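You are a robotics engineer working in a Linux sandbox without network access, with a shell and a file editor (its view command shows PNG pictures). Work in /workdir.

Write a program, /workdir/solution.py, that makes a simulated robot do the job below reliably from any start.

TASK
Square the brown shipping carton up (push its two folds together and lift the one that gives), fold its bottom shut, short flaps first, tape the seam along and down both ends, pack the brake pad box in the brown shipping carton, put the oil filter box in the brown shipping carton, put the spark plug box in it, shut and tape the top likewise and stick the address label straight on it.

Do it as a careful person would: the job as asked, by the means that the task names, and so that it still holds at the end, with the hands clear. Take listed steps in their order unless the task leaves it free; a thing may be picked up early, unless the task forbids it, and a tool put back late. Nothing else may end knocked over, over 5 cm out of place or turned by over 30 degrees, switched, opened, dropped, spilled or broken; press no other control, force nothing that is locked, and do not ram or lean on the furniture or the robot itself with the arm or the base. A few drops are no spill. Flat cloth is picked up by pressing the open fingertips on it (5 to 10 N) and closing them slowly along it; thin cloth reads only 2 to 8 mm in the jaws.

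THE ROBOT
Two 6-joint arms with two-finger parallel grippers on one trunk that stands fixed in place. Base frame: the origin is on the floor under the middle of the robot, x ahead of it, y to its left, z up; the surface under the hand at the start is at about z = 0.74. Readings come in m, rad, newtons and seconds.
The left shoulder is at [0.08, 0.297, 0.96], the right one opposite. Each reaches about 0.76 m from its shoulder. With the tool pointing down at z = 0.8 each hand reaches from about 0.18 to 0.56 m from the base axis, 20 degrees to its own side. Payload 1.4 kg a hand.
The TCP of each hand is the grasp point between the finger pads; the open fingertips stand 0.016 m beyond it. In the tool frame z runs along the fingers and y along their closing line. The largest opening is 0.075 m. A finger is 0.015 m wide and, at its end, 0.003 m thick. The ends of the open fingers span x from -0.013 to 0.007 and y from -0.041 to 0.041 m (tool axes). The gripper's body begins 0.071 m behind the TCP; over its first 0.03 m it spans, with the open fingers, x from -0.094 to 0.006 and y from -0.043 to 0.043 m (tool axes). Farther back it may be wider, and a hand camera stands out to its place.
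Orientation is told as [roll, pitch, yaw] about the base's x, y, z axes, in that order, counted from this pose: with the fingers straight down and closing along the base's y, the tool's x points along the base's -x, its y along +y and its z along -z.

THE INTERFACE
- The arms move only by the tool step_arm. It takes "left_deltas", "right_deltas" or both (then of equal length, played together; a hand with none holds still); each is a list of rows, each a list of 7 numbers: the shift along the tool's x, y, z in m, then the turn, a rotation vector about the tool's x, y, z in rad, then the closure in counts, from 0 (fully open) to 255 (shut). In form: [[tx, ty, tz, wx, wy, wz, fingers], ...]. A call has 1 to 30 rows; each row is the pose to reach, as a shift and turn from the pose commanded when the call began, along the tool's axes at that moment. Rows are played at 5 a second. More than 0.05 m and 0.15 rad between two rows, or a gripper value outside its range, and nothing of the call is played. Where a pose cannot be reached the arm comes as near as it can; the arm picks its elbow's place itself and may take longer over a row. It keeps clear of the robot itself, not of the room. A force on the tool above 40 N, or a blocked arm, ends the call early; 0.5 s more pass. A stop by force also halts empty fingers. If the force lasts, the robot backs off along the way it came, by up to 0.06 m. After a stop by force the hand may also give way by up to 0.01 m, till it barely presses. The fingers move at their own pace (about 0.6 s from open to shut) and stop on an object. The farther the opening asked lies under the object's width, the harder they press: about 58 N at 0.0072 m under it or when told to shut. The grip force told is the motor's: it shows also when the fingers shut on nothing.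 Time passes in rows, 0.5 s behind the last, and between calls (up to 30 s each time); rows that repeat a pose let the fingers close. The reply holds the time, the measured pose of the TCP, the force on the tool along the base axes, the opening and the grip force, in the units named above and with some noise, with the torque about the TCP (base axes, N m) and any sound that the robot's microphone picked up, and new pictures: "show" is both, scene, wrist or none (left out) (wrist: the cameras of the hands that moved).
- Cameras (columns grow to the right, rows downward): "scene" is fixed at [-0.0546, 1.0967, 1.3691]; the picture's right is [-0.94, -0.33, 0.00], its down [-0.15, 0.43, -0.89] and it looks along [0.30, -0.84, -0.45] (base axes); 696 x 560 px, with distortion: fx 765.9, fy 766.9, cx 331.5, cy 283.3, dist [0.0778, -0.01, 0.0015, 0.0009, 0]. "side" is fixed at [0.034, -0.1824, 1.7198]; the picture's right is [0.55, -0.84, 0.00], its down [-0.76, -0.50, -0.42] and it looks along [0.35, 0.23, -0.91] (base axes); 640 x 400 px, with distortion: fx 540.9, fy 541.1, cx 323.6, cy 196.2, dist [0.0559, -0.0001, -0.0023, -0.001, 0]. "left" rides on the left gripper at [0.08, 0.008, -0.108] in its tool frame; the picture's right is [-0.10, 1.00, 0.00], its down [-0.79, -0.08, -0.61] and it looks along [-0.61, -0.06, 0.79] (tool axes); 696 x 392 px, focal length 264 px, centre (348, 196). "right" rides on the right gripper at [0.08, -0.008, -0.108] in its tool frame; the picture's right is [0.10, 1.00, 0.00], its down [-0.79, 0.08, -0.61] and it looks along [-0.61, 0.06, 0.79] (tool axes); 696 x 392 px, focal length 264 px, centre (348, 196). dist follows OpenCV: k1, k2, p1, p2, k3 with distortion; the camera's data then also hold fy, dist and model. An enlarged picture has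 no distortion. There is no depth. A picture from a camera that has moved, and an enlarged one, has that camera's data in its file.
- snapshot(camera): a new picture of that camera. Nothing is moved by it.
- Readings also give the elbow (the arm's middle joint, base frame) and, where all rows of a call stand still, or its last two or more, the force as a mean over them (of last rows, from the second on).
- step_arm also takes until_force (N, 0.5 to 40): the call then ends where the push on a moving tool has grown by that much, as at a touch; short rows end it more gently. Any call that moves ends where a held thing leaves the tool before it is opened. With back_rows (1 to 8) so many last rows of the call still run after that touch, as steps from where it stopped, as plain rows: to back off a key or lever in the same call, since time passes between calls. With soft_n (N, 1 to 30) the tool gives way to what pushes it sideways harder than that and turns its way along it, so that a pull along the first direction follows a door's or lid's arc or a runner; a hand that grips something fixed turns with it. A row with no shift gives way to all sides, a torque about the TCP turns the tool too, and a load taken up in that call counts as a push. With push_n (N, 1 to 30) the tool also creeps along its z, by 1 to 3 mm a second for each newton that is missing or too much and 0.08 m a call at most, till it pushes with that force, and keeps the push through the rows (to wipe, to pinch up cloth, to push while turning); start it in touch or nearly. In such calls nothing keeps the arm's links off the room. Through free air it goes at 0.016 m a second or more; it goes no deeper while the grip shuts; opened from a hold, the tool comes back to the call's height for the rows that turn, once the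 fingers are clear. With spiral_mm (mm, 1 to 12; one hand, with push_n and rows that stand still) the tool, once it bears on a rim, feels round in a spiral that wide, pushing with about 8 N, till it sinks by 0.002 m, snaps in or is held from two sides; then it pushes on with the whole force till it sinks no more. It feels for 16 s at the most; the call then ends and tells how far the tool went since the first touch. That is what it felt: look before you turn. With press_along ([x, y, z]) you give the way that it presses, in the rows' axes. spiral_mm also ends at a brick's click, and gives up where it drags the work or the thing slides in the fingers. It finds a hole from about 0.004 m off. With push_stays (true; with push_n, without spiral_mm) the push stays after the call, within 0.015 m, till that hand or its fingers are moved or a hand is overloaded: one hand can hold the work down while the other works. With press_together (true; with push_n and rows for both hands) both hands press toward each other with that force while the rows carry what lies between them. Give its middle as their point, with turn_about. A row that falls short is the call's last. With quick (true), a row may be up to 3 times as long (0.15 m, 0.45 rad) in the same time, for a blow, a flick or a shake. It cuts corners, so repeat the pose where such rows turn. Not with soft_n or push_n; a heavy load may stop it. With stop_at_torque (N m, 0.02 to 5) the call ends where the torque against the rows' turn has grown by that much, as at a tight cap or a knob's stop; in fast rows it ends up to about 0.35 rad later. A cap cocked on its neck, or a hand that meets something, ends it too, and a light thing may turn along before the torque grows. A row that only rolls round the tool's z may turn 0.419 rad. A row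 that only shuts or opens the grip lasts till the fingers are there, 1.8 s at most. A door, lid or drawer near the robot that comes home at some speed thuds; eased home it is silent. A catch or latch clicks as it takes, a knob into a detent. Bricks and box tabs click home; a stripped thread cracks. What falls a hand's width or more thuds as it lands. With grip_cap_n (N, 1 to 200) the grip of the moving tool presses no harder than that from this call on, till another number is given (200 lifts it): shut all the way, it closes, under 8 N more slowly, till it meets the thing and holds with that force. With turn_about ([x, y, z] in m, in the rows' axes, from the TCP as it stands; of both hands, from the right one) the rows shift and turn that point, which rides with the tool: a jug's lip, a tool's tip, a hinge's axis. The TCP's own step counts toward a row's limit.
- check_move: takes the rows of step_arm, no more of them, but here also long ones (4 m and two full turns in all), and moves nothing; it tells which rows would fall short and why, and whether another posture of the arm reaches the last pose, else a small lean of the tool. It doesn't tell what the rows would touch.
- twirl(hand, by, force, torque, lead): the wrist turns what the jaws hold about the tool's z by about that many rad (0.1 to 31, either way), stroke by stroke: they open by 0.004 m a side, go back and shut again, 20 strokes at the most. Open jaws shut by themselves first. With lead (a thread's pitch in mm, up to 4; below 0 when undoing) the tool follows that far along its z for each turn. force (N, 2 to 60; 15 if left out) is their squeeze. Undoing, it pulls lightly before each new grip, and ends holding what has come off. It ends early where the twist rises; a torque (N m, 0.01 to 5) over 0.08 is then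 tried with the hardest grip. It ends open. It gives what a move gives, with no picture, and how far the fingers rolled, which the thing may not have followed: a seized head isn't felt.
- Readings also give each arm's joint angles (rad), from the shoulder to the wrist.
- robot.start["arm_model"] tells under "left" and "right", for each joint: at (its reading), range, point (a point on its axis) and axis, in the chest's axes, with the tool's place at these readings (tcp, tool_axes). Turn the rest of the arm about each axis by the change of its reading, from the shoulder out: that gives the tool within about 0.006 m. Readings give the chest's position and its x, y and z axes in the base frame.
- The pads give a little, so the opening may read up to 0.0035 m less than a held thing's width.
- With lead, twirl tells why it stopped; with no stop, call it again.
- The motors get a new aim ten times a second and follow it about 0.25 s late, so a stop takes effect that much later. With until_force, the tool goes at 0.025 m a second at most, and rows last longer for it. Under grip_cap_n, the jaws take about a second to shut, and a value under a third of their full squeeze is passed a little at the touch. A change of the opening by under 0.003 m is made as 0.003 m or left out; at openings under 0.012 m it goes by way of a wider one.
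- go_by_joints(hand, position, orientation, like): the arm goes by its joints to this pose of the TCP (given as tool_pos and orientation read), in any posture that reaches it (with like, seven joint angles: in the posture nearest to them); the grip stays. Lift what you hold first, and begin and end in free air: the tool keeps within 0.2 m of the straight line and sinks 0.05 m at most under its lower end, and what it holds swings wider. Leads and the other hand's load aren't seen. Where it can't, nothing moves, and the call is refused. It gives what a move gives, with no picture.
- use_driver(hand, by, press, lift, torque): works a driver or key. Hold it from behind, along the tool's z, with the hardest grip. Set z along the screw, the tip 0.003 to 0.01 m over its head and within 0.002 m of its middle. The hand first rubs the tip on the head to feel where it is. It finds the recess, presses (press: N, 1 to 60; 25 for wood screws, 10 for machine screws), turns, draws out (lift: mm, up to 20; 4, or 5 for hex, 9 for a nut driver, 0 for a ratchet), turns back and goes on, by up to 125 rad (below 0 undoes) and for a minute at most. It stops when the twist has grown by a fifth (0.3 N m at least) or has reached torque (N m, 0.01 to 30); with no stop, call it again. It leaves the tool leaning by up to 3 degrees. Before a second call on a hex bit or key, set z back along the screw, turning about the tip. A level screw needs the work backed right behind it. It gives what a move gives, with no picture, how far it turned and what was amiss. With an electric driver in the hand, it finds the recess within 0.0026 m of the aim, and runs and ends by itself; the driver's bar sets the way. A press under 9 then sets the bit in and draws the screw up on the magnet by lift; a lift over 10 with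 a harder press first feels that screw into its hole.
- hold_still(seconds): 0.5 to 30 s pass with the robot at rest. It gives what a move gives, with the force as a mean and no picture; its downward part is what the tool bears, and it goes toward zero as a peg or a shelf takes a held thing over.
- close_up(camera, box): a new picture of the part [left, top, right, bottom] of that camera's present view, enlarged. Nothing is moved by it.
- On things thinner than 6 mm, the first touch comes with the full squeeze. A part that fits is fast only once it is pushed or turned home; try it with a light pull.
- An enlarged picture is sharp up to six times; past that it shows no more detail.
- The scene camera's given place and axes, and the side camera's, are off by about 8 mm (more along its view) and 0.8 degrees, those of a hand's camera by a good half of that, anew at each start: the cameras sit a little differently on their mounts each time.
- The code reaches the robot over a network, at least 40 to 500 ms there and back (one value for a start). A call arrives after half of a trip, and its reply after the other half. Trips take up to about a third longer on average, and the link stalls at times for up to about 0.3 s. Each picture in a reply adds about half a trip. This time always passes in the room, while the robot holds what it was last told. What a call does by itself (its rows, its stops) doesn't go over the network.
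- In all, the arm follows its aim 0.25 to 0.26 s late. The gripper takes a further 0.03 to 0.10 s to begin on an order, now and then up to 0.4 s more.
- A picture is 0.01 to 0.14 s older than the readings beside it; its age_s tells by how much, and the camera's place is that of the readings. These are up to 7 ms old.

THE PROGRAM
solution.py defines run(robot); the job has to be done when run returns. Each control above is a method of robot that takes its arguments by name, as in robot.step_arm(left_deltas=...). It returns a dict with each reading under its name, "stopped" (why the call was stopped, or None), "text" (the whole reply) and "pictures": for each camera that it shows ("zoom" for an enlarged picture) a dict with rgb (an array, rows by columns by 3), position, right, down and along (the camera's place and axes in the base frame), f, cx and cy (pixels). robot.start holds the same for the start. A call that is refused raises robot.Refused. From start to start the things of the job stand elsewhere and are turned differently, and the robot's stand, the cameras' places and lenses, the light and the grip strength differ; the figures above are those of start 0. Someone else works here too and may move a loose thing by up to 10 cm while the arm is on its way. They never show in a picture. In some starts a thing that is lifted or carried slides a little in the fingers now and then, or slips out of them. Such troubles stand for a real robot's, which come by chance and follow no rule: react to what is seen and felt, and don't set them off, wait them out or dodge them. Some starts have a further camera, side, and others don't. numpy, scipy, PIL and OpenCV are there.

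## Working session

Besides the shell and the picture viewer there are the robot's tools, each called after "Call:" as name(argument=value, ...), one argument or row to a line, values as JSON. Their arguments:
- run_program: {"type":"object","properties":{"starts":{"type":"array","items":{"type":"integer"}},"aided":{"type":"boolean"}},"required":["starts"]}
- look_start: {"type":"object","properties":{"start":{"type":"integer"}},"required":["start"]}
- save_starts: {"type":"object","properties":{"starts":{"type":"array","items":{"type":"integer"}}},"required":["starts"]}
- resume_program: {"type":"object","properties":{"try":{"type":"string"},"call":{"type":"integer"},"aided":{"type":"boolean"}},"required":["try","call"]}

Start 0 reads:
clock: 0.0
left_tool_pos: [0.2946, 0.2657, 0.9967]
left_orientation: [0.011, -0.002, -0.004]
left_wrist_force: [0.5, 0.5, -0.1]
left_wrist_torque: [0.01, 0.0, 0.0]
left_grip_width: 0.075
left_gripper_force: 0.0
left_joint angles: [0.129, 0.033, 0.0, 1.726, 1.382, 1.581, 0.126]
left_elbow: [0.088, 0.2959, 1.2242]
right_tool_pos: [0.303, -0.387, 0.9787]
right_orientation: [0.0, 0.018, -0.011]
right_wrist_force: [-0.3, -0.5, -0.2]
right_wrist_torque: [0.01, 0.0, 0.03]
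right_grip_width: 0.075
right_gripper_force: 0.0
right_joint angles: [-0.293, 0.12, 0.0, 1.705, 1.332, 1.574, -0.283]
right_elbow: [0.1102, -0.315, 1.2219]
chest position: [0.0001, -0.0001, 0.9601]
chest axes: [[1.0, 0.0, 0.0], [0.0, 1.0, 0.0], [0.0, 0.0, 1.0]]
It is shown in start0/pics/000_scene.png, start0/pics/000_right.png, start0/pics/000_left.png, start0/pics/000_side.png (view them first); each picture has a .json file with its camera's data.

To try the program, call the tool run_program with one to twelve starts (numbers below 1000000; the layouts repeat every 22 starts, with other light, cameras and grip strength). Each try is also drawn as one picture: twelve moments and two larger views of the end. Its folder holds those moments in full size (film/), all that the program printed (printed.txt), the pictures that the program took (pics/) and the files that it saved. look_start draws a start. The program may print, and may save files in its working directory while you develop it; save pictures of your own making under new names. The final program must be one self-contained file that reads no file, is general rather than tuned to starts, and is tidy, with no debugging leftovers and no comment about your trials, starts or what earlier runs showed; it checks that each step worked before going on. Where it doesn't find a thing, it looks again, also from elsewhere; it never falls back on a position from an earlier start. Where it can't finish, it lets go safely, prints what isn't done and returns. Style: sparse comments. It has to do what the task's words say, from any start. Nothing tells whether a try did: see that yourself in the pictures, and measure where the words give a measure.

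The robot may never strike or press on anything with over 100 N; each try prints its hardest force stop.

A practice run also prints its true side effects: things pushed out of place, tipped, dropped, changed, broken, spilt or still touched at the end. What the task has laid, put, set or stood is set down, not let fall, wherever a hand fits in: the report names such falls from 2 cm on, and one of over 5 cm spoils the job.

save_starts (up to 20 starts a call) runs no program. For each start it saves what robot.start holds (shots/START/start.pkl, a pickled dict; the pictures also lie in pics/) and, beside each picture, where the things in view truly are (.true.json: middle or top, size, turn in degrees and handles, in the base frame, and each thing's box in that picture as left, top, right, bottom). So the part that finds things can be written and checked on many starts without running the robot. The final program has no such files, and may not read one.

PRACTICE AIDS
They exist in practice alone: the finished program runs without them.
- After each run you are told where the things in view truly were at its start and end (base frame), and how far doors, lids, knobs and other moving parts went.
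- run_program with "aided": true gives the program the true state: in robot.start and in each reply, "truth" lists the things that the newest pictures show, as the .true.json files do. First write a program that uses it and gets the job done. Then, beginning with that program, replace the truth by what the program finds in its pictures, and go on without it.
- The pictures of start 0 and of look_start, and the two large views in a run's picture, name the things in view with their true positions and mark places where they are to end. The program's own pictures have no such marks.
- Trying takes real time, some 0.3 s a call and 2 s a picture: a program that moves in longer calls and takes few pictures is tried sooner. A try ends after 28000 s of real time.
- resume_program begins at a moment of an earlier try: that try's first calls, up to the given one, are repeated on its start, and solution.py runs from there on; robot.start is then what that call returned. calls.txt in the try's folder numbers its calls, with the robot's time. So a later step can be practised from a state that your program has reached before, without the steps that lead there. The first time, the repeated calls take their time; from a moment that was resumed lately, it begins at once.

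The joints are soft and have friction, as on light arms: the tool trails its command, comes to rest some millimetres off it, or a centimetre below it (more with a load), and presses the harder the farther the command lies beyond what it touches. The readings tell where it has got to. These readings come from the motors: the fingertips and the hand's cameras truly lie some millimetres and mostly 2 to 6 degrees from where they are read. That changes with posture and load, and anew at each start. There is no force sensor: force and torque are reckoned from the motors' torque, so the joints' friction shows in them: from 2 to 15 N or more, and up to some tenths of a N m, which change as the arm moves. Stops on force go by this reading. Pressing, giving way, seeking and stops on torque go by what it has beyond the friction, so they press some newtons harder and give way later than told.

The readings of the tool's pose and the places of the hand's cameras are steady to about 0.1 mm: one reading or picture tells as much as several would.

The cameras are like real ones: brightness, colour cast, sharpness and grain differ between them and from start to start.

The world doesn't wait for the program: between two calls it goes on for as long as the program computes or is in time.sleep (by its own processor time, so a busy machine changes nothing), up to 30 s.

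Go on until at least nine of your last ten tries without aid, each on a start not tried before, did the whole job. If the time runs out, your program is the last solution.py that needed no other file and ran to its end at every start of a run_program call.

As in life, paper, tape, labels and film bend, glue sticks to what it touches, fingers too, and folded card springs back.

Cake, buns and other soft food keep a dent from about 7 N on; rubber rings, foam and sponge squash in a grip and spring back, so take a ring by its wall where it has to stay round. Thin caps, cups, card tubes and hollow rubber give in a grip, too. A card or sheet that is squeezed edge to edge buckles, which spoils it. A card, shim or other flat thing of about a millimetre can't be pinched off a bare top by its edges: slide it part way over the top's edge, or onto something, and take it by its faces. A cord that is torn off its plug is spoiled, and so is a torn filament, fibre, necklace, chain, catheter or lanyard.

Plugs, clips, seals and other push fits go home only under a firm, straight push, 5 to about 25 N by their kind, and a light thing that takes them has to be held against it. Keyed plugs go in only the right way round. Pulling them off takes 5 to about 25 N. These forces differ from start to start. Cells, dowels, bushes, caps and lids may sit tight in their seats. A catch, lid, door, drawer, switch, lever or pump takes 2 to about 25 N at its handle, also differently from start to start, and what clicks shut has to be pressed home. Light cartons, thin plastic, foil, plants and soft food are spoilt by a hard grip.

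```bash
cd /workdir; ls -laR . | head -50; cat start0/pics/*.json; nproc; free -g; python3 -V
```

```text
.:
total 16
drwxr-xr-x  4 agent agent 4096 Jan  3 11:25 .
drwxr-xr-x 22 root  root  4096 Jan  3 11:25 ..
drwxr-xr-x  2 agent agent 4096 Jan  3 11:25 pics
drwxr-xr-x  3 agent agent 4096 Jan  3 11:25 start0

./pics:
total 8
drwxr-xr-x 2 agent agent 4096 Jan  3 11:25 .
drwxr-xr-x 4 agent agent 4096 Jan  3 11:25 ..

./start0:
total 12
drwxr-xr-x 3 agent agent 4096 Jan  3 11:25 .
drwxr-xr-x 4 agent agent 4096 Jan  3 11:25 ..
drwxr-xr-x 2 agent agent 4096 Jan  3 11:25 pics

./start0/pics:
total 1604
drwxr-xr-x 2 agent agent   4096 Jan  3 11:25 .
drwxr-xr-x 3 agent agent   4096 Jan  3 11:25 ..
-rw-r--r-- 1 agent agent    199 Jan  1  1970 000_left.json
-rw-r--r-- 1 agent agent 379461 Jan  1  1970 000_left.png
-rw-r--r-- 1 agent agent    196 Jan  1  1970 000_right.json
-rw-r--r-- 1 agent agent 337567 Jan  1  1970 000_right.png
-rw-r--r-- 1 agent agent    276 Jan  1  1970 000_scene.json
-rw-r--r-- 1 agent agent 486983 Jan  1  1970 000_scene.png
-rw-r--r-- 1 agent agent    275 Jan  1  1970 000_side.json
-rw-r--r-- 1 agent agent 408772 Jan  1  1970 000_side.png
{"position": [0.2156, 0.2718, 1.1046], "right": [0.1014, 0.9948, 0.0113], "down": [0.7848, -0.0869, 0.6137], "along": [0.6115, -0.0534, -0.7894], "f": 263.9, "cx": 348.0, "cy": 196.0, "age_s": 0.043}{"position": [0.2251, -0.3933, 1.0876], "right": [-0.0862, 0.9962, 0.0033], "down": [0.7972, 0.0669, 0.5999], "along": [0.5975, 0.0544, -0.8], "f": 263.9, "cx": 348.0, "cy": 196.0, "age_s": 0.026}{"position": [-0.0546, 1.0967, 1.3691], "right": [-0.9423, -0.3349, 0.0], "down": [-0.1511, 0.4251, -0.8924], "along": [0.2989, -0.8409, -0.4512], "f": 765.9, "cx": 331.5, "cy": 283.3, "fy": 766.9, "dist": [0.0778, -0.01, 0.0015, 0.0009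, 0], "model": "radial", "age_s": 0.038}{"position": [0.034, -0.1824, 1.7198], "right": [0.55, -0.8352, 0.0], "down": [-0.7576, -0.4989, -0.4208], "along": [0.3514, 0.2314, -0.9072], "f": 540.9, "cx": 323.6, "cy": 196.2, "fy": 541.1, "dist": [0.0559, -0.0001, -0.0023, -0.001, 0], "model": "radial", "age_s": 0.035}2
               total        used        free      shared  buff/cache   available
Mem:               3           0           3           0           0           3
Swap:              0           0           0
Python 3.13.15
```

View /workdir/start0/pics/000_scene.png

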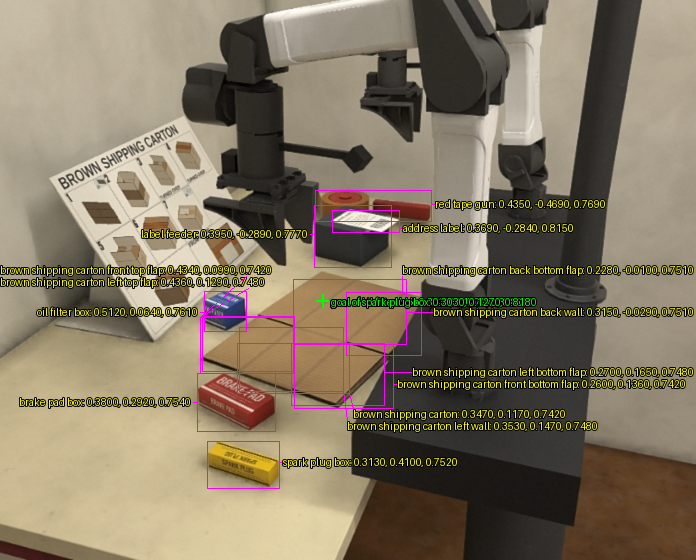

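View /workdir/start0/pics/000_side.png

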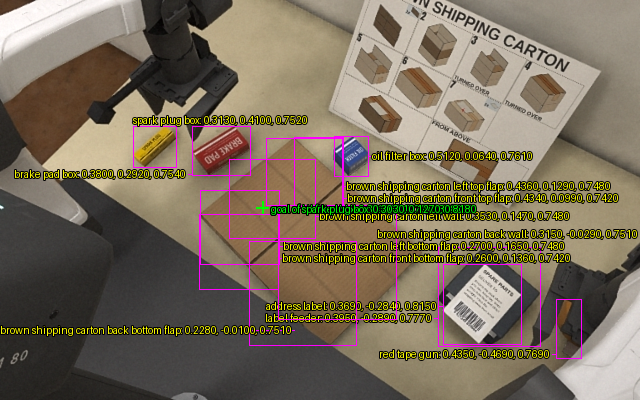

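View /workdir/start0/pics/000_left.png

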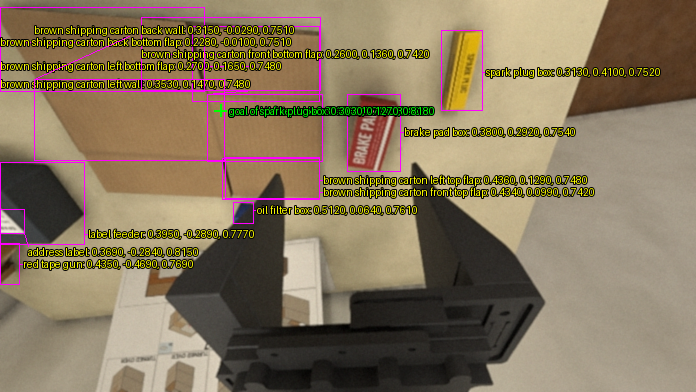

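View /workdir/start0/pics/000_right.png

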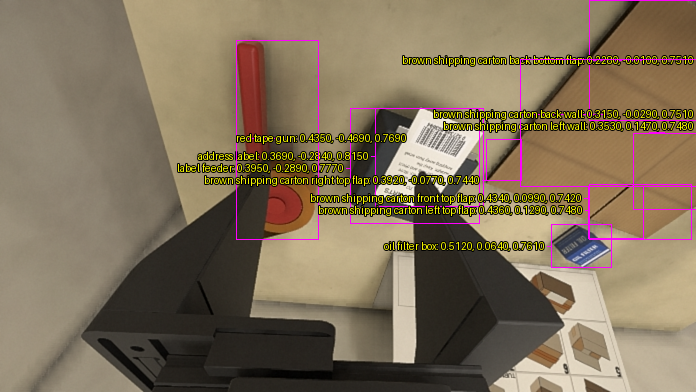

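Call:
save_starts(
  starts=[0,1,2,3,4,5,6,7,8,9,10,11,12,13,14,15,16,17,18,19],
)

```text
shots/0: start.pkl, pics/000_scene.true.json, pics/000_right.true.json, pics/000_left.true.json, pics/000_side.true.json
shots/1: start.pkl, pics/000_scene.true.json, pics/000_right.true.json, pics/000_left.true.json, pics/000_side.true.json
shots/2: start.pkl, pics/000_scene.true.json, pics/000_right.true.json, pics/000_left.true.json, pics/000_side.true.json
shots/3: start.pkl, pics/000_scene.true.json, pics/000_right.true.json, pics/000_left.true.json, pics/000_side.true.json
shots/4: start.pkl, pics/000_scene.true.json, pics/000_right.true.json, pics/000_left.true.json, pics/000_side.true.json
shots/5: start.pkl, pics/000_scene.true.json, pics/000_right.true.json, pics/000_left.true.json, pics/000_side.true.json
shots/6: start.pkl, pics/000_scene.true.json, pics/000_right.true.json, pics/000_left.true.json, pics/000_side.true.json
shots/7: start.pkl, pics/000_scene.true.json, pics/000_right.true.json, pics/000_left.true.json, pics/000_side.true.json
shots/8: start.pkl, pics/000_scene.true.json, pics/000_right.true.json, pics/000_left.true.json, pics/000_side.true.json
shots/9: start.pkl, pics/000_scene.true.json, pics/000_right.true.json, pics/000_left.true.json, pics/000_side.true.json
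shots/10: start.pkl, pics/000_scene.true.json, pics/000_right.true.json, pics/000_left.true.json, pics/000_side.true.json
shots/11: start.pkl, pics/000_scene.true.json, pics/000_right.true.json, pics/000_left.true.json, pics/000_side.true.json
shots/12: start.pkl, pics/000_scene.true.json, pics/000_right.true.json, pics/000_left.true.json, pics/000_side.true.json
shots/13: start.pkl, pics/000_scene.true.json, pics/000_right.true.json, pics/000_left.true.json, pics/000_side.true.json
shots/14: start.pkl, pics/000_scene.true.json, pics/000_right.true.json, pics/000_left.true.json, pics/000_side.true.json
shots/15: start.pkl, pics/000_scene.true.json, pics/000_right.true.json, pics/000_left.true.json, pics/000_side.true.json
shots/16: start.pkl, pics/000_scene.true.json, pics/000_right.true.json, pics/000_left.true.json, pics/000_side.true.json
shots/17: start.pkl, pics/000_scene.true.json, pics/000_right.true.json, pics/000_left.true.json, pics/000_side.true.json
shots/18: start.pkl, pics/000_scene.true.json, pics/000_right.true.json, pics/000_left.true.json, pics/000_side.true.json
shots/19: start.pkl, pics/000_scene.true.json, pics/000_right.true.json, pics/000_left.true.json, pics/000_side.true.json
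```

Call:
save_starts(
  starts=[20,21],
)

```text
shots/20: start.pkl, pics/000_scene.true.json, pics/000_right.true.json, pics/000_left.true.json, pics/000_side.true.json
shots/21: start.pkl, pics/000_scene.true.json, pics/000_right.true.json, pics/000_left.true.json, pics/000_side.true.json
```

```bash
cd /workdir; ls shots/0 shots/0/pics; python3 -c "
import json
for c in ['scene','side','left','right']:
    d=json.load(open(f'shots/0/pics/000_{c}.true.json'))
    print(c, type(d))
    if isinstance(d,dict):
        for k,v in d.items(): print(' ',k,v)
    else:
        for t in d: print(' ',t)
"; python3 -c "
import pickle
d=pickle.load(open('shots/0/start.pkl','rb'))
for k,v in d.items():
    if k=='pictures':
        for c,p in v.items(): print(c,{a:(b if a!='rgb' else b.shape) for a,b in p.items()})
    else: print(k,':',v)
"; pip list 2>/dev/null
```

```text
shots/0:
pics
start.pkl

shots/0/pics:
000_left.json
000_left.png
000_left.true.json
000_right.json
000_right.png
000_right.true.json
000_scene.json
000_scene.png
000_scene.true.json
000_side.json
000_side.png
000_side.true.json
scene <class 'dict'>
  time_s 0.0
  things [{'name': 'brown shipping carton', 'centre': [0.347, 0.117, 0.742], 'size': [0.21, 0.101, 0.004], 'yaw': -102.0, 'tilt': 0, 'foot_top_z': [0.74, 0.743], 'box': [237, 343, 349, 393]}, {'name': 'brake pad box', 'centre': [0.38, 0.292, 0.754], 'size': [0.1, 0.052, 0.028], 'yaw': 161.0, 'tilt': 0, 'foot_top_z': [0.74, 0.768], 'box': [197, 373, 275, 431]}, {'name': 'brown shipping carton inside', 'top': [0.303, 0.127, 0.818], 'size': [0.198, 0.138], 'yaw': -102.0}, {'name': 'oil filter box', 'centre': [0.512, 0.064, 0.761], 'size': [0.05, 0.05, 0.042], 'yaw': 162.0, 'tilt': 0, 'foot_top_z': [0.74, 0.782], 'box': [204, 291, 246, 331]}, {'name':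 'spark plug box', 'centre': [0.313, 0.41, 0.752], 'size': [0.088, 0.025, 0.025], 'yaw': -6.0, 'tilt': 0, 'foot_top_z': [0.74, 0.765], 'box': [207, 441, 279, 488]}, {'name': 'address label', 'centre': [0.369, -0.284, 0.815], 'size': [0.076, 0.114, 0.0], 'yaw': -101.0, 'tilt': 0, 'foot_top_z': [0.814, 0.816], 'box': [332, 210, 399, 232]}, {'name': 'label feeder', 'centre': [0.395, -0.289, 0.777], 'size': [0.12, 0.118, 0.075], 'yaw': -101.0, 'tilt': 0, 'foot_top_z': [0.74, 0.815], 'box': [314, 205, 391, 267]}, {'name': 'brown shipping carton left bottom flap', 'centre': [0.27, 0.165, 0.748], 'handles': [[0.236, 0.148, 0.749]], 'moves': 'turns', 'axis': [-0.21, -0.98, 0.03], 'pivot': [0.308, 0.157, 0.748], 'now': 0.0, 'shut_open': [90.0, 0.0], 'box': [291, 343, 384, 405]}, {'name': 'red tape gun', 'centre': [0.435, -0.469, 0.769], 'size': [0.307, 0.125, 0.058], 'yaw': 1.0, 'tilt': 0, 'foot_top_z': [0.74, 0.798], 'handles': [[0.341, -0.487, 0.769]], 'box': [315, 190, 431, 221]}, {'name': 'brown shipping carton left wall', 'centre': [0.353, 0.147, 0.748], 'moves': 'turns', 'axis': [-0.98, 0.21, 0.0], 'pivot': [0.337, 0.074, 0.749], 'now': 2.0, 'shut_open': [90.0, 0.0], 'box': [239, 327, 343, 391]}, {'name': 'brown shipping carton front bottom flap', 'centre': [0.26, 0.136, 0.742], 'handles': [[0.238, 0.176, 0.742]], 'moves': 'turns', 'axis': [0.21, 0.98, 0.0], 'pivot': [0.297, 0.128, 0.742], 'now': 0.0, 'shut_open': [90.0, 0.0], 'box': [294, 344, 393, 408]}, {'name': 'brown shipping carton left top flap', 'centre': [0.436, 0.129, 0.748], 'handles': [[0.465, 0.122, 0.748]], 'moves': 'turns', 'axis': [0.21, 0.98, -0.03], 'pivot': [0.399, 0.137, 0.748], 'now': 0.0, 'shut_open': [90.0, 0.0], 'box': [202, 316, 294, 371]}, {'name': 'brown shipping carton front top flap', 'centre':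 [0.434, 0.099, 0.742], 'handles': [[0.463, 0.092, 0.742]], 'moves': 'turns', 'axis': [-0.21, -0.98, 0.0], 'pivot': [0.396, 0.107, 0.742], 'now': 0.0, 'shut_open': [90.0, 0.0], 'box': [200, 317, 293, 373]}, {'name': 'brown shipping carton back bottom flap', 'centre': [0.228, -0.01, 0.751], 'handles': [[0.192, -0.037, 0.751]], 'moves': 'turns', 'axis': [-0.21, -0.98, 0.0], 'pivot': [0.266, -0.018, 0.751], 'now': 0.0, 'shut_open': [90.0, 0.0], 'box': [346, 292, 421, 355]}, {'name': 'brown shipping carton back wall', 'centre': [0.315, -0.029, 0.751], 'moves': 'turns', 'axis': [-0.98, 0.21, 0.0], 'pivot': [0.293, -0.132, 0.749], 'now': 178.0, 'shut_open': [90.0, 0.0], 'box': [293, 279, 406, 344]}, {'name': 'brown shipping carton right top flap', 'centre': [0.392, -0.077, 0.744], 'handles': [[0.421, -0.083, 0.744]], 'moves': 'turns', 'axis': [-0.21, -0.98, 0.03], 'pivot': [0.354, -0.068, 0.744], 'now': -0.0, 'shut_open': [90.0, 0.0]}]
side <class 'dict'>
  time_s 0.0
  things [{'name': 'brown shipping carton', 'centre': [0.347, 0.117, 0.742], 'size': [0.21, 0.101, 0.004], 'yaw': -102.0, 'tilt': 0, 'foot_top_z': [0.74, 0.743]}, {'name': 'brake pad box', 'centre': [0.38, 0.292, 0.754], 'size': [0.1, 0.052, 0.028], 'yaw': 161.0, 'tilt': 0, 'foot_top_z': [0.74, 0.768], 'box': [192, 126, 250, 175]}, {'name': 'brown shipping carton inside', 'top': [0.303, 0.127, 0.818], 'size': [0.198, 0.138], 'yaw': -102.0}, {'name': 'oil filter box', 'centre': [0.512, 0.064, 0.761], 'size': [0.05, 0.05, 0.042], 'yaw': 162.0, 'tilt': 0, 'foot_top_z': [0.74, 0.782], 'box': [334, 136, 368, 176]}, {'name': 'spark plug box', 'centre': [0.313, 0.41, 0.752], 'size': [0.088, 0.025, 0.025], 'yaw': -6.0, 'tilt': 0, 'foot_top_z': [0.74, 0.765], 'box': [133, 126, 176, 167]}, {'name': 'address label', 'centre':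 [0.369, -0.284, 0.815], 'size': [0.076, 0.114, 0.0], 'yaw': -101.0, 'tilt': 0, 'foot_top_z': [0.814, 0.816], 'box': [443, 264, 521, 344]}, {'name': 'label feeder', 'centre': [0.395, -0.289, 0.777], 'size': [0.12, 0.118, 0.075], 'yaw': -101.0, 'tilt': 0, 'foot_top_z': [0.74, 0.815], 'box': [438, 247, 540, 346]}, {'name': 'brown shipping carton left bottom flap', 'centre': [0.27, 0.165, 0.748], 'handles': [[0.236, 0.148, 0.749]], 'moves': 'turns', 'axis': [-0.21, -0.98, 0.03], 'pivot': [0.308, 0.157, 0.748], 'now': 0.0, 'shut_open': [90.0, 0.0], 'box': [200, 190, 279, 264]}, {'name': 'red tape gun', 'centre': [0.435, -0.469, 0.769], 'size': [0.307, 0.125, 0.058], 'yaw': 1.0, 'tilt': 0, 'foot_top_z': [0.74, 0.798], 'handles': [[0.341, -0.487, 0.769]], 'box': [556, 299, 581, 358]}, {'name': 'brown shipping carton left wall', 'centre': [0.353, 0.147, 0.748], 'moves': 'turns', 'axis': [-0.98, 0.21, 0.0], 'pivot': [0.337, 0.074, 0.749], 'now': 2.0, 'shut_open': [90.0, 0.0], 'box': [229, 159, 315, 238]}, {'name': 'brown shipping carton front bottom flap', 'centre': [0.26, 0.136, 0.742], 'handles': [[0.238, 0.176, 0.742]], 'moves': 'turns', 'axis': [0.21, 0.98, 0.0], 'pivot': [0.297, 0.128, 0.742], 'now': 0.0, 'shut_open': [90.0, 0.0], 'box': [199, 214, 278, 289]}, {'name': 'brown shipping carton left top flap', 'centre': [0.436, 0.129, 0.748], 'handles': [[0.465, 0.122, 0.748]], 'moves': 'turns', 'axis': [0.21, 0.98, -0.03], 'pivot': [0.399, 0.137, 0.748], 'now': 0.0, 'shut_open': [90.0, 0.0], 'box': [266, 138, 342, 205]}, {'name': 'brown shipping carton front top flap', 'centre': [0.434, 0.099, 0.742], 'handles': [[0.463, 0.092, 0.742]], 'moves': 'turns', 'axis': [-0.21, -0.98, 0.0], 'pivot': [0.396, 0.107, 0.742], 'now': 0.0, 'shut_open': [90.0, 0.0], 'box': [294, 137, 343, 206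]}, {'name': 'brown shipping carton back bottom flap', 'centre': [0.228, -0.01, 0.751], 'handles': [[0.192, -0.037, 0.751]], 'moves': 'turns', 'axis': [-0.21, -0.98, 0.0], 'pivot': [0.266, -0.018, 0.751], 'now': 0.0, 'shut_open': [90.0, 0.0], 'box': [249, 241, 356, 345]}, {'name': 'brown shipping carton back wall', 'centre': [0.315, -0.029, 0.751], 'moves': 'turns', 'axis': [-0.98, 0.21, 0.0], 'pivot': [0.293, -0.132, 0.749], 'now': 178.0, 'shut_open': [90.0, 0.0], 'box': [278, 205, 396, 319]}, {'name': 'brown shipping carton right top flap', 'centre': [0.392, -0.077, 0.744], 'handles': [[0.421, -0.083, 0.744]], 'moves': 'turns', 'axis': [-0.21, -0.98, 0.03], 'pivot': [0.354, -0.068, 0.744], 'now': -0.0, 'shut_open': [90.0, 0.0]}]
left <class 'dict'>
  time_s 0.0
  things [{'name': 'brown shipping carton', 'centre': [0.347, 0.117, 0.742], 'size': [0.21, 0.101, 0.004], 'yaw': -102.0, 'tilt': 0, 'foot_top_z': [0.74, 0.743]}, {'name': 'brake pad box', 'centre': [0.38, 0.292, 0.754], 'size': [0.1, 0.052, 0.028], 'yaw': 161.0, 'tilt': 0, 'foot_top_z': [0.74, 0.768], 'box': [347, 94, 400, 171]}, {'name': 'brown shipping carton inside', 'top': [0.303, 0.127, 0.818], 'size': [0.198, 0.138], 'yaw': -102.0}, {'name': 'oil filter box', 'centre': [0.512, 0.064, 0.761], 'size': [0.05, 0.05, 0.042], 'yaw': 162.0, 'tilt': 0, 'foot_top_z': [0.74, 0.782], 'box': [233, 202, 253, 223]}, {'name': 'spark plug box', 'centre': [0.313, 0.41, 0.752], 'size': [0.088, 0.025, 0.025], 'yaw': -6.0, 'tilt': 0, 'foot_top_z': [0.74, 0.765], 'box': [441, 30, 482, 110]}, {'name': 'address label', 'centre': [0.369, -0.284, 0.815], 'size': [0.076, 0.114, 0.0], 'yaw': -101.0, 'tilt': 0, 'foot_top_z': [0.814, 0.816], 'box': [0, 209, 24, 233]}, {'name': 'label feeder', 'centre': [0.395, -0.289, 0.777], 'size':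 [0.12, 0.118, 0.075], 'yaw': -101.0, 'tilt': 0, 'foot_top_z': [0.74, 0.815], 'box': [0, 162, 84, 244]}, {'name': 'brown shipping carton left bottom flap', 'centre': [0.27, 0.165, 0.748], 'handles': [[0.236, 0.148, 0.749]], 'moves': 'turns', 'axis': [-0.21, -0.98, 0.03], 'pivot': [0.308, 0.157, 0.748], 'now': 0.0, 'shut_open': [90.0, 0.0], 'box': [192, 26, 319, 101]}, {'name': 'red tape gun', 'centre': [0.435, -0.469, 0.769], 'size': [0.307, 0.125, 0.058], 'yaw': 1.0, 'tilt': 0, 'foot_top_z': [0.74, 0.798], 'handles': [[0.341, -0.487, 0.769]], 'box': [0, 243, 19, 284]}, {'name': 'brown shipping carton left wall', 'centre': [0.353, 0.147, 0.748], 'moves': 'turns', 'axis': [-0.98, 0.21, 0.0], 'pivot': [0.337, 0.074, 0.749], 'now': 2.0, 'shut_open': [90.0, 0.0], 'box': [207, 94, 322, 161]}, {'name': 'brown shipping carton front bottom flap', 'centre': [0.26, 0.136, 0.742], 'handles': [[0.238, 0.176, 0.742]], 'moves': 'turns', 'axis': [0.21, 0.98, 0.0], 'pivot': [0.297, 0.128, 0.742], 'now': 0.0, 'shut_open': [90.0, 0.0], 'box': [141, 17, 320, 90]}, {'name': 'brown shipping carton left top flap', 'centre': [0.436, 0.129, 0.748], 'handles': [[0.465, 0.122, 0.748]], 'moves': 'turns', 'axis': [0.21, 0.98, -0.03], 'pivot': [0.399, 0.137, 0.748], 'now': 0.0, 'shut_open': [90.0, 0.0], 'box': [225, 157, 319, 198]}, {'name': 'brown shipping carton front top flap', 'centre': [0.434, 0.099, 0.742], 'handles': [[0.463, 0.092, 0.742]], 'moves': 'turns', 'axis': [-0.21, -0.98, 0.0], 'pivot': [0.396, 0.107, 0.742], 'now': 0.0, 'shut_open': [90.0, 0.0], 'box': [222, 158, 319, 199]}, {'name': 'brown shipping carton back bottom flap', 'centre': [0.228, -0.01, 0.751], 'handles': [[0.192, -0.037, 0.751]], 'moves': 'turns', 'axis': [-0.21, -0.98, 0.0], 'pivot': [0.266, -0.018, 0.751], 'now': 0.0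, 'shut_open': [90.0, 0.0], 'box': [0, 7, 204, 91]}, {'name': 'brown shipping carton back wall', 'centre': [0.315, -0.029, 0.751], 'moves': 'turns', 'axis': [-0.98, 0.21, 0.0], 'pivot': [0.293, -0.132, 0.749], 'now': 178.0, 'shut_open': [90.0, 0.0], 'box': [34, 79, 224, 160]}, {'name': 'brown shipping carton right top flap', 'centre': [0.392, -0.077, 0.744], 'handles': [[0.421, -0.083, 0.744]], 'moves': 'turns', 'axis': [-0.21, -0.98, 0.03], 'pivot': [0.354, -0.068, 0.744], 'now': -0.0, 'shut_open': [90.0, 0.0]}]
right <class 'dict'>
  time_s 0.0
  things [{'name': 'brown shipping carton', 'centre': [0.347, 0.117, 0.742], 'size': [0.21, 0.101, 0.004], 'yaw': -102.0, 'tilt': 0, 'foot_top_z': [0.74, 0.743]}, {'name': 'brake pad box', 'centre': [0.38, 0.292, 0.754], 'size': [0.1, 0.052, 0.028], 'yaw': 161.0, 'tilt': 0, 'foot_top_z': [0.74, 0.768]}, {'name': 'brown shipping carton inside', 'top': [0.303, 0.127, 0.818], 'size': [0.198, 0.138], 'yaw': -102.0}, {'name': 'oil filter box', 'centre': [0.512, 0.064, 0.761], 'size': [0.05, 0.05, 0.042], 'yaw': 162.0, 'tilt': 0, 'foot_top_z': [0.74, 0.782], 'box': [551, 224, 611, 267]}, {'name': 'spark plug box', 'centre': [0.313, 0.41, 0.752], 'size': [0.088, 0.025, 0.025], 'yaw': -6.0, 'tilt': 0, 'foot_top_z': [0.74, 0.765]}, {'name': 'address label', 'centre': [0.369, -0.284, 0.815], 'size': [0.076, 0.114, 0.0], 'yaw': -101.0, 'tilt': 0, 'foot_top_z': [0.814, 0.816], 'box': [375, 108, 483, 206]}, {'name': 'label feeder', 'centre': [0.395, -0.289, 0.777], 'size': [0.12, 0.118, 0.075], 'yaw': -101.0, 'tilt': 0, 'foot_top_z': [0.74, 0.815], 'box': [350, 108, 479, 223]}, {'name': 'brown shipping carton left bottom flap', 'centre': [0.27, 0.165, 0.748], 'handles': [[0.236, 0.148, 0.749]], 'moves': 'turns', 'axis': [-0.21, -0.98, 0.03],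 'pivot': [0.308, 0.157, 0.748], 'now': 0.0, 'shut_open': [90.0, 0.0]}, {'name': 'red tape gun', 'centre': [0.435, -0.469, 0.769], 'size': [0.307, 0.125, 0.058], 'yaw': 1.0, 'tilt': 0, 'foot_top_z': [0.74, 0.798], 'handles': [[0.341, -0.487, 0.769]], 'box': [236, 40, 318, 239]}, {'name': 'brown shipping carton left wall', 'centre': [0.353, 0.147, 0.748], 'moves': 'turns', 'axis': [-0.98, 0.21, 0.0], 'pivot': [0.337, 0.074, 0.749], 'now': 2.0, 'shut_open': [90.0, 0.0], 'box': [633, 133, 696, 209]}, {'name': 'brown shipping carton front bottom flap', 'centre': [0.26, 0.136, 0.742], 'handles': [[0.238, 0.176, 0.742]], 'moves': 'turns', 'axis': [0.21, 0.98, 0.0], 'pivot': [0.297, 0.128, 0.742], 'now': 0.0, 'shut_open': [90.0, 0.0]}, {'name': 'brown shipping carton left top flap', 'centre': [0.436, 0.129, 0.748], 'handles': [[0.465, 0.122, 0.748]], 'moves': 'turns', 'axis': [0.21, 0.98, -0.03], 'pivot': [0.399, 0.137, 0.748], 'now': 0.0, 'shut_open': [90.0, 0.0], 'box': [589, 184, 691, 239]}, {'name': 'brown shipping carton front top flap', 'centre': [0.434, 0.099, 0.742], 'handles': [[0.463, 0.092, 0.742]], 'moves': 'turns', 'axis': [-0.21, -0.98, 0.0], 'pivot': [0.396, 0.107, 0.742], 'now': 0.0, 'shut_open': [90.0, 0.0], 'box': [588, 186, 643, 238]}, {'name': 'brown shipping carton back bottom flap', 'centre': [0.228, -0.01, 0.751], 'handles': [[0.192, -0.037, 0.751]], 'moves': 'turns', 'axis': [-0.21, -0.98, 0.0], 'pivot': [0.266, -0.018, 0.751], 'now': 0.0, 'shut_open': [90.0, 0.0], 'box': [589, 0, 696, 120]}, {'name': 'brown shipping carton back wall', 'centre': [0.315, -0.029, 0.751], 'moves': 'turns', 'axis': [-0.98, 0.21, 0.0], 'pivot': [0.293, -0.132, 0.749], 'now': 178.0, 'shut_open': [90.0, 0.0], 'box': [520, 59, 696, 186]}, {'name': 'brown shipping carton right top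 flap', 'centre': [0.392, -0.077, 0.744], 'handles': [[0.421, -0.083, 0.744]], 'moves': 'turns', 'axis': [-0.21, -0.98, 0.03], 'pivot': [0.354, -0.068, 0.744], 'now': -0.0, 'shut_open': [90.0, 0.0], 'box': [486, 139, 521, 180]}]
stopped : None
text : clock: 0.0
left_tool_pos: [0.2946, 0.2657, 0.9967]
left_orientation: [0.011, -0.002, -0.004]
left_wrist_force: [0.5, 0.5, -0.1]
left_wrist_torque: [0.01, 0.0, 0.0]
left_grip_width: 0.075
left_gripper_force: 0.0
left_joint angles: [0.129, 0.033, 0.0, 1.726, 1.382, 1.581, 0.126]
left_elbow: [0.088, 0.2959, 1.2242]
right_tool_pos: [0.303, -0.387, 0.9787]
right_orientation: [0.0, 0.018, -0.011]
right_wrist_force: [-0.3, -0.5, -0.2]
right_wrist_torque: [0.01, 0.0, 0.03]
right_grip_width: 0.075
right_gripper_force: 0.0
right_joint angles: [-0.293, 0.12, 0.0, 1.705, 1.332, 1.574, -0.283]
right_elbow: [0.1102, -0.315, 1.2219]
chest position: [0.0001, -0.0001, 0.9601]
chest axes: [[1.0, 0.0, 0.0], [0.0, 1.0, 0.0], [0.0, 0.0, 1.0]]
clock : 0.0
left_tool_pos : [0.2946, 0.2657, 0.9967]
left_orientation : [0.011, -0.002, -0.004]
left_wrist_force : [0.5, 0.5, -0.1]
left_wrist_torque : [0.01, 0.0, 0.0]
left_grip_width : 0.075
left_gripper_force : 0.0
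left_joint angles : [0.129, 0.033, 0.0, 1.726, 1.382, 1.581, 0.126]
left_elbow : [0.088, 0.2959, 1.2242]
right_tool_pos : [0.303, -0.387, 0.9787]
right_orientation : [0.0, 0.018, -0.011]
right_wrist_force : [-0.3, -0.5, -0.2]
right_wrist_torque : [0.01, 0.0, 0.03]
right_grip_width : 0.075
right_gripper_force : 0.0
right_joint angles : [-0.293, 0.12, 0.0, 1.705, 1.332, 1.574, -0.283]
right_elbow : [0.1102, -0.315, 1.2219]
chest position : [0.0001, -0.0001, 0.9601]
chest axes : [[1.0, 0.0, 0.0], [0.0, 1.0, 0.0], [0.0, 0.0, 1.0]]
scene {'position': array([-0.0546,  1.0967,  1.3691]), 'right': array([-0.9423, -0.3349,  0.    ]), 'down': array([-0.1511,  0.4251, -0.8924]), 'along': array([ 0.2989, -0.8409, -0.4512]), 'f': 765.9, 'cx': 331.5, 'cy': 283.3, 'fy': 766.9, 'dist': array([ 0.0778, -0.01  ,  0.0015,  0.0009,  0.    ]), 'model': 'radial', 'age_s': 0.038, 'rgb': (560, 696, 3)}
right {'position': array([ 0.2251, -0.3933,  1.0876]), 'right': array([-0.0862,  0.9962,  0.0033]), 'down': array([0.7972, 0.0669, 0.5999]), 'along': array([ 0.5975,  0.0544, -0.8   ]), 'f': 263.9, 'cx': 348.0, 'cy': 196.0, 'age_s': 0.026, 'rgb': (392, 696, 3)}
left {'position': array([0.2156, 0.2718, 1.1046]), 'right': array([0.1014, 0.9948, 0.0113]), 'down': array([ 0.7848, -0.0869,  0.6137]), 'along': array([ 0.6115, -0.0534, -0.7894]), 'f': 263.9, 'cx': 348.0, 'cy': 196.0, 'age_s': 0.043, 'rgb': (392, 696, 3)}
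side {'position': array([ 0.034 , -0.1824,  1.7198]), 'right': array([ 0.55  , -0.8352,  0.    ]), 'down': array([-0.7576, -0.4989, -0.4208]), 'along': array([ 0.3514,  0.2314, -0.9072]), 'f': 540.9, 'cx': 323.6, 'cy': 196.2, 'fy': 541.1, 'dist': array([ 0.0559, -0.0001, -0.0023, -0.001 ,  0.    ]), 'model': 'radial', 'age_s': 0.035, 'rgb': (400, 640, 3)}
arm_model : {'left': {'at': [0.12915, 0.03281, 0.0, 1.72578, 1.38248, 1.58127, 0.12566], 'range': [[-2.58309, 3.01942], [-1.53589, 2.05949], [0.0, 0.0], [0.03491, 3.05433], [-1.53589, 1.53589], [0.03491, 3.10669], [-2.05949, 2.05949]], 'point': [[0.06, 0.3, -0.0409], [0.0798, 0.2974, 0.0], [0.0798, 0.2974, 0.0], [0.0884, 0.2963, 0.2639], [0.3382, 0.2638, 0.2771], [0.3774, 0.2588, 0.2031], [0.3383, 0.2642, 0.1678]], 'axis': [[0.0, 0.0, -1.0], [0.1289, 0.9917, 0.0], [0.0, 0.0, 0.0], [0.1289, 0.9917, 0.0], [0.1289, 0.9917, 0.0], [0.9917, -0.1289, 0.0005], [-0.0019, -0.0103, 0.9999]], 'slides': [False, False, False, False, False, False, False], 'tcp': [0.2946, 0.2657, 0.0367], 'tool_axes': [[-1.0, 0.0036, -0.0019], [0.0036, 0.9999, 0.0103], [0.0019, 0.0103, -0.9999]]}, 'right': {'at': [-0.29356, 0.1206, 0.0, 1.70484, 1.33256, 1.57481, -0.28257], 'range': [[-2.58309, 3.01942], [-1.53589, 2.05949], [0.0, 0.0], [0.03491, 3.05433], [-1.53589, 1.53589], [0.03491, 3.10669], [-2.05949, 2.05949]], 'point': [[0.06, -0.3, -0.0409], [0.0792, -0.3058, 0.0], [0.0792, -0.3058, 0.0], [0.1096, -0.315, 0.2621], [0.351, -0.3879, 0.2584], [0.3876, -0.399, 0.1838], [0.3492, -0.3876, 0.1491]], 'axis': [[0.0, 0.0, 1.0], [0.2893, 0.9572, 0.0], [0.0, 0.0, 0.0], [0.2893, 0.9572, 0.0], [0.2893, 0.9572, 0.0], [-0.9571, 0.2893, 0.0165], [-0.0169, 0.0009, -0.9999]], 'slides': [False, False, False, False, False, False, False], 'tcp': [0.303, -0.387, 0.0189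], 'tool_axes': [[-0.9998, 0.0109, 0.0169], [0.0109, 0.9999, 0.0008], [-0.0169, 0.0009, -0.9999]]}}
```

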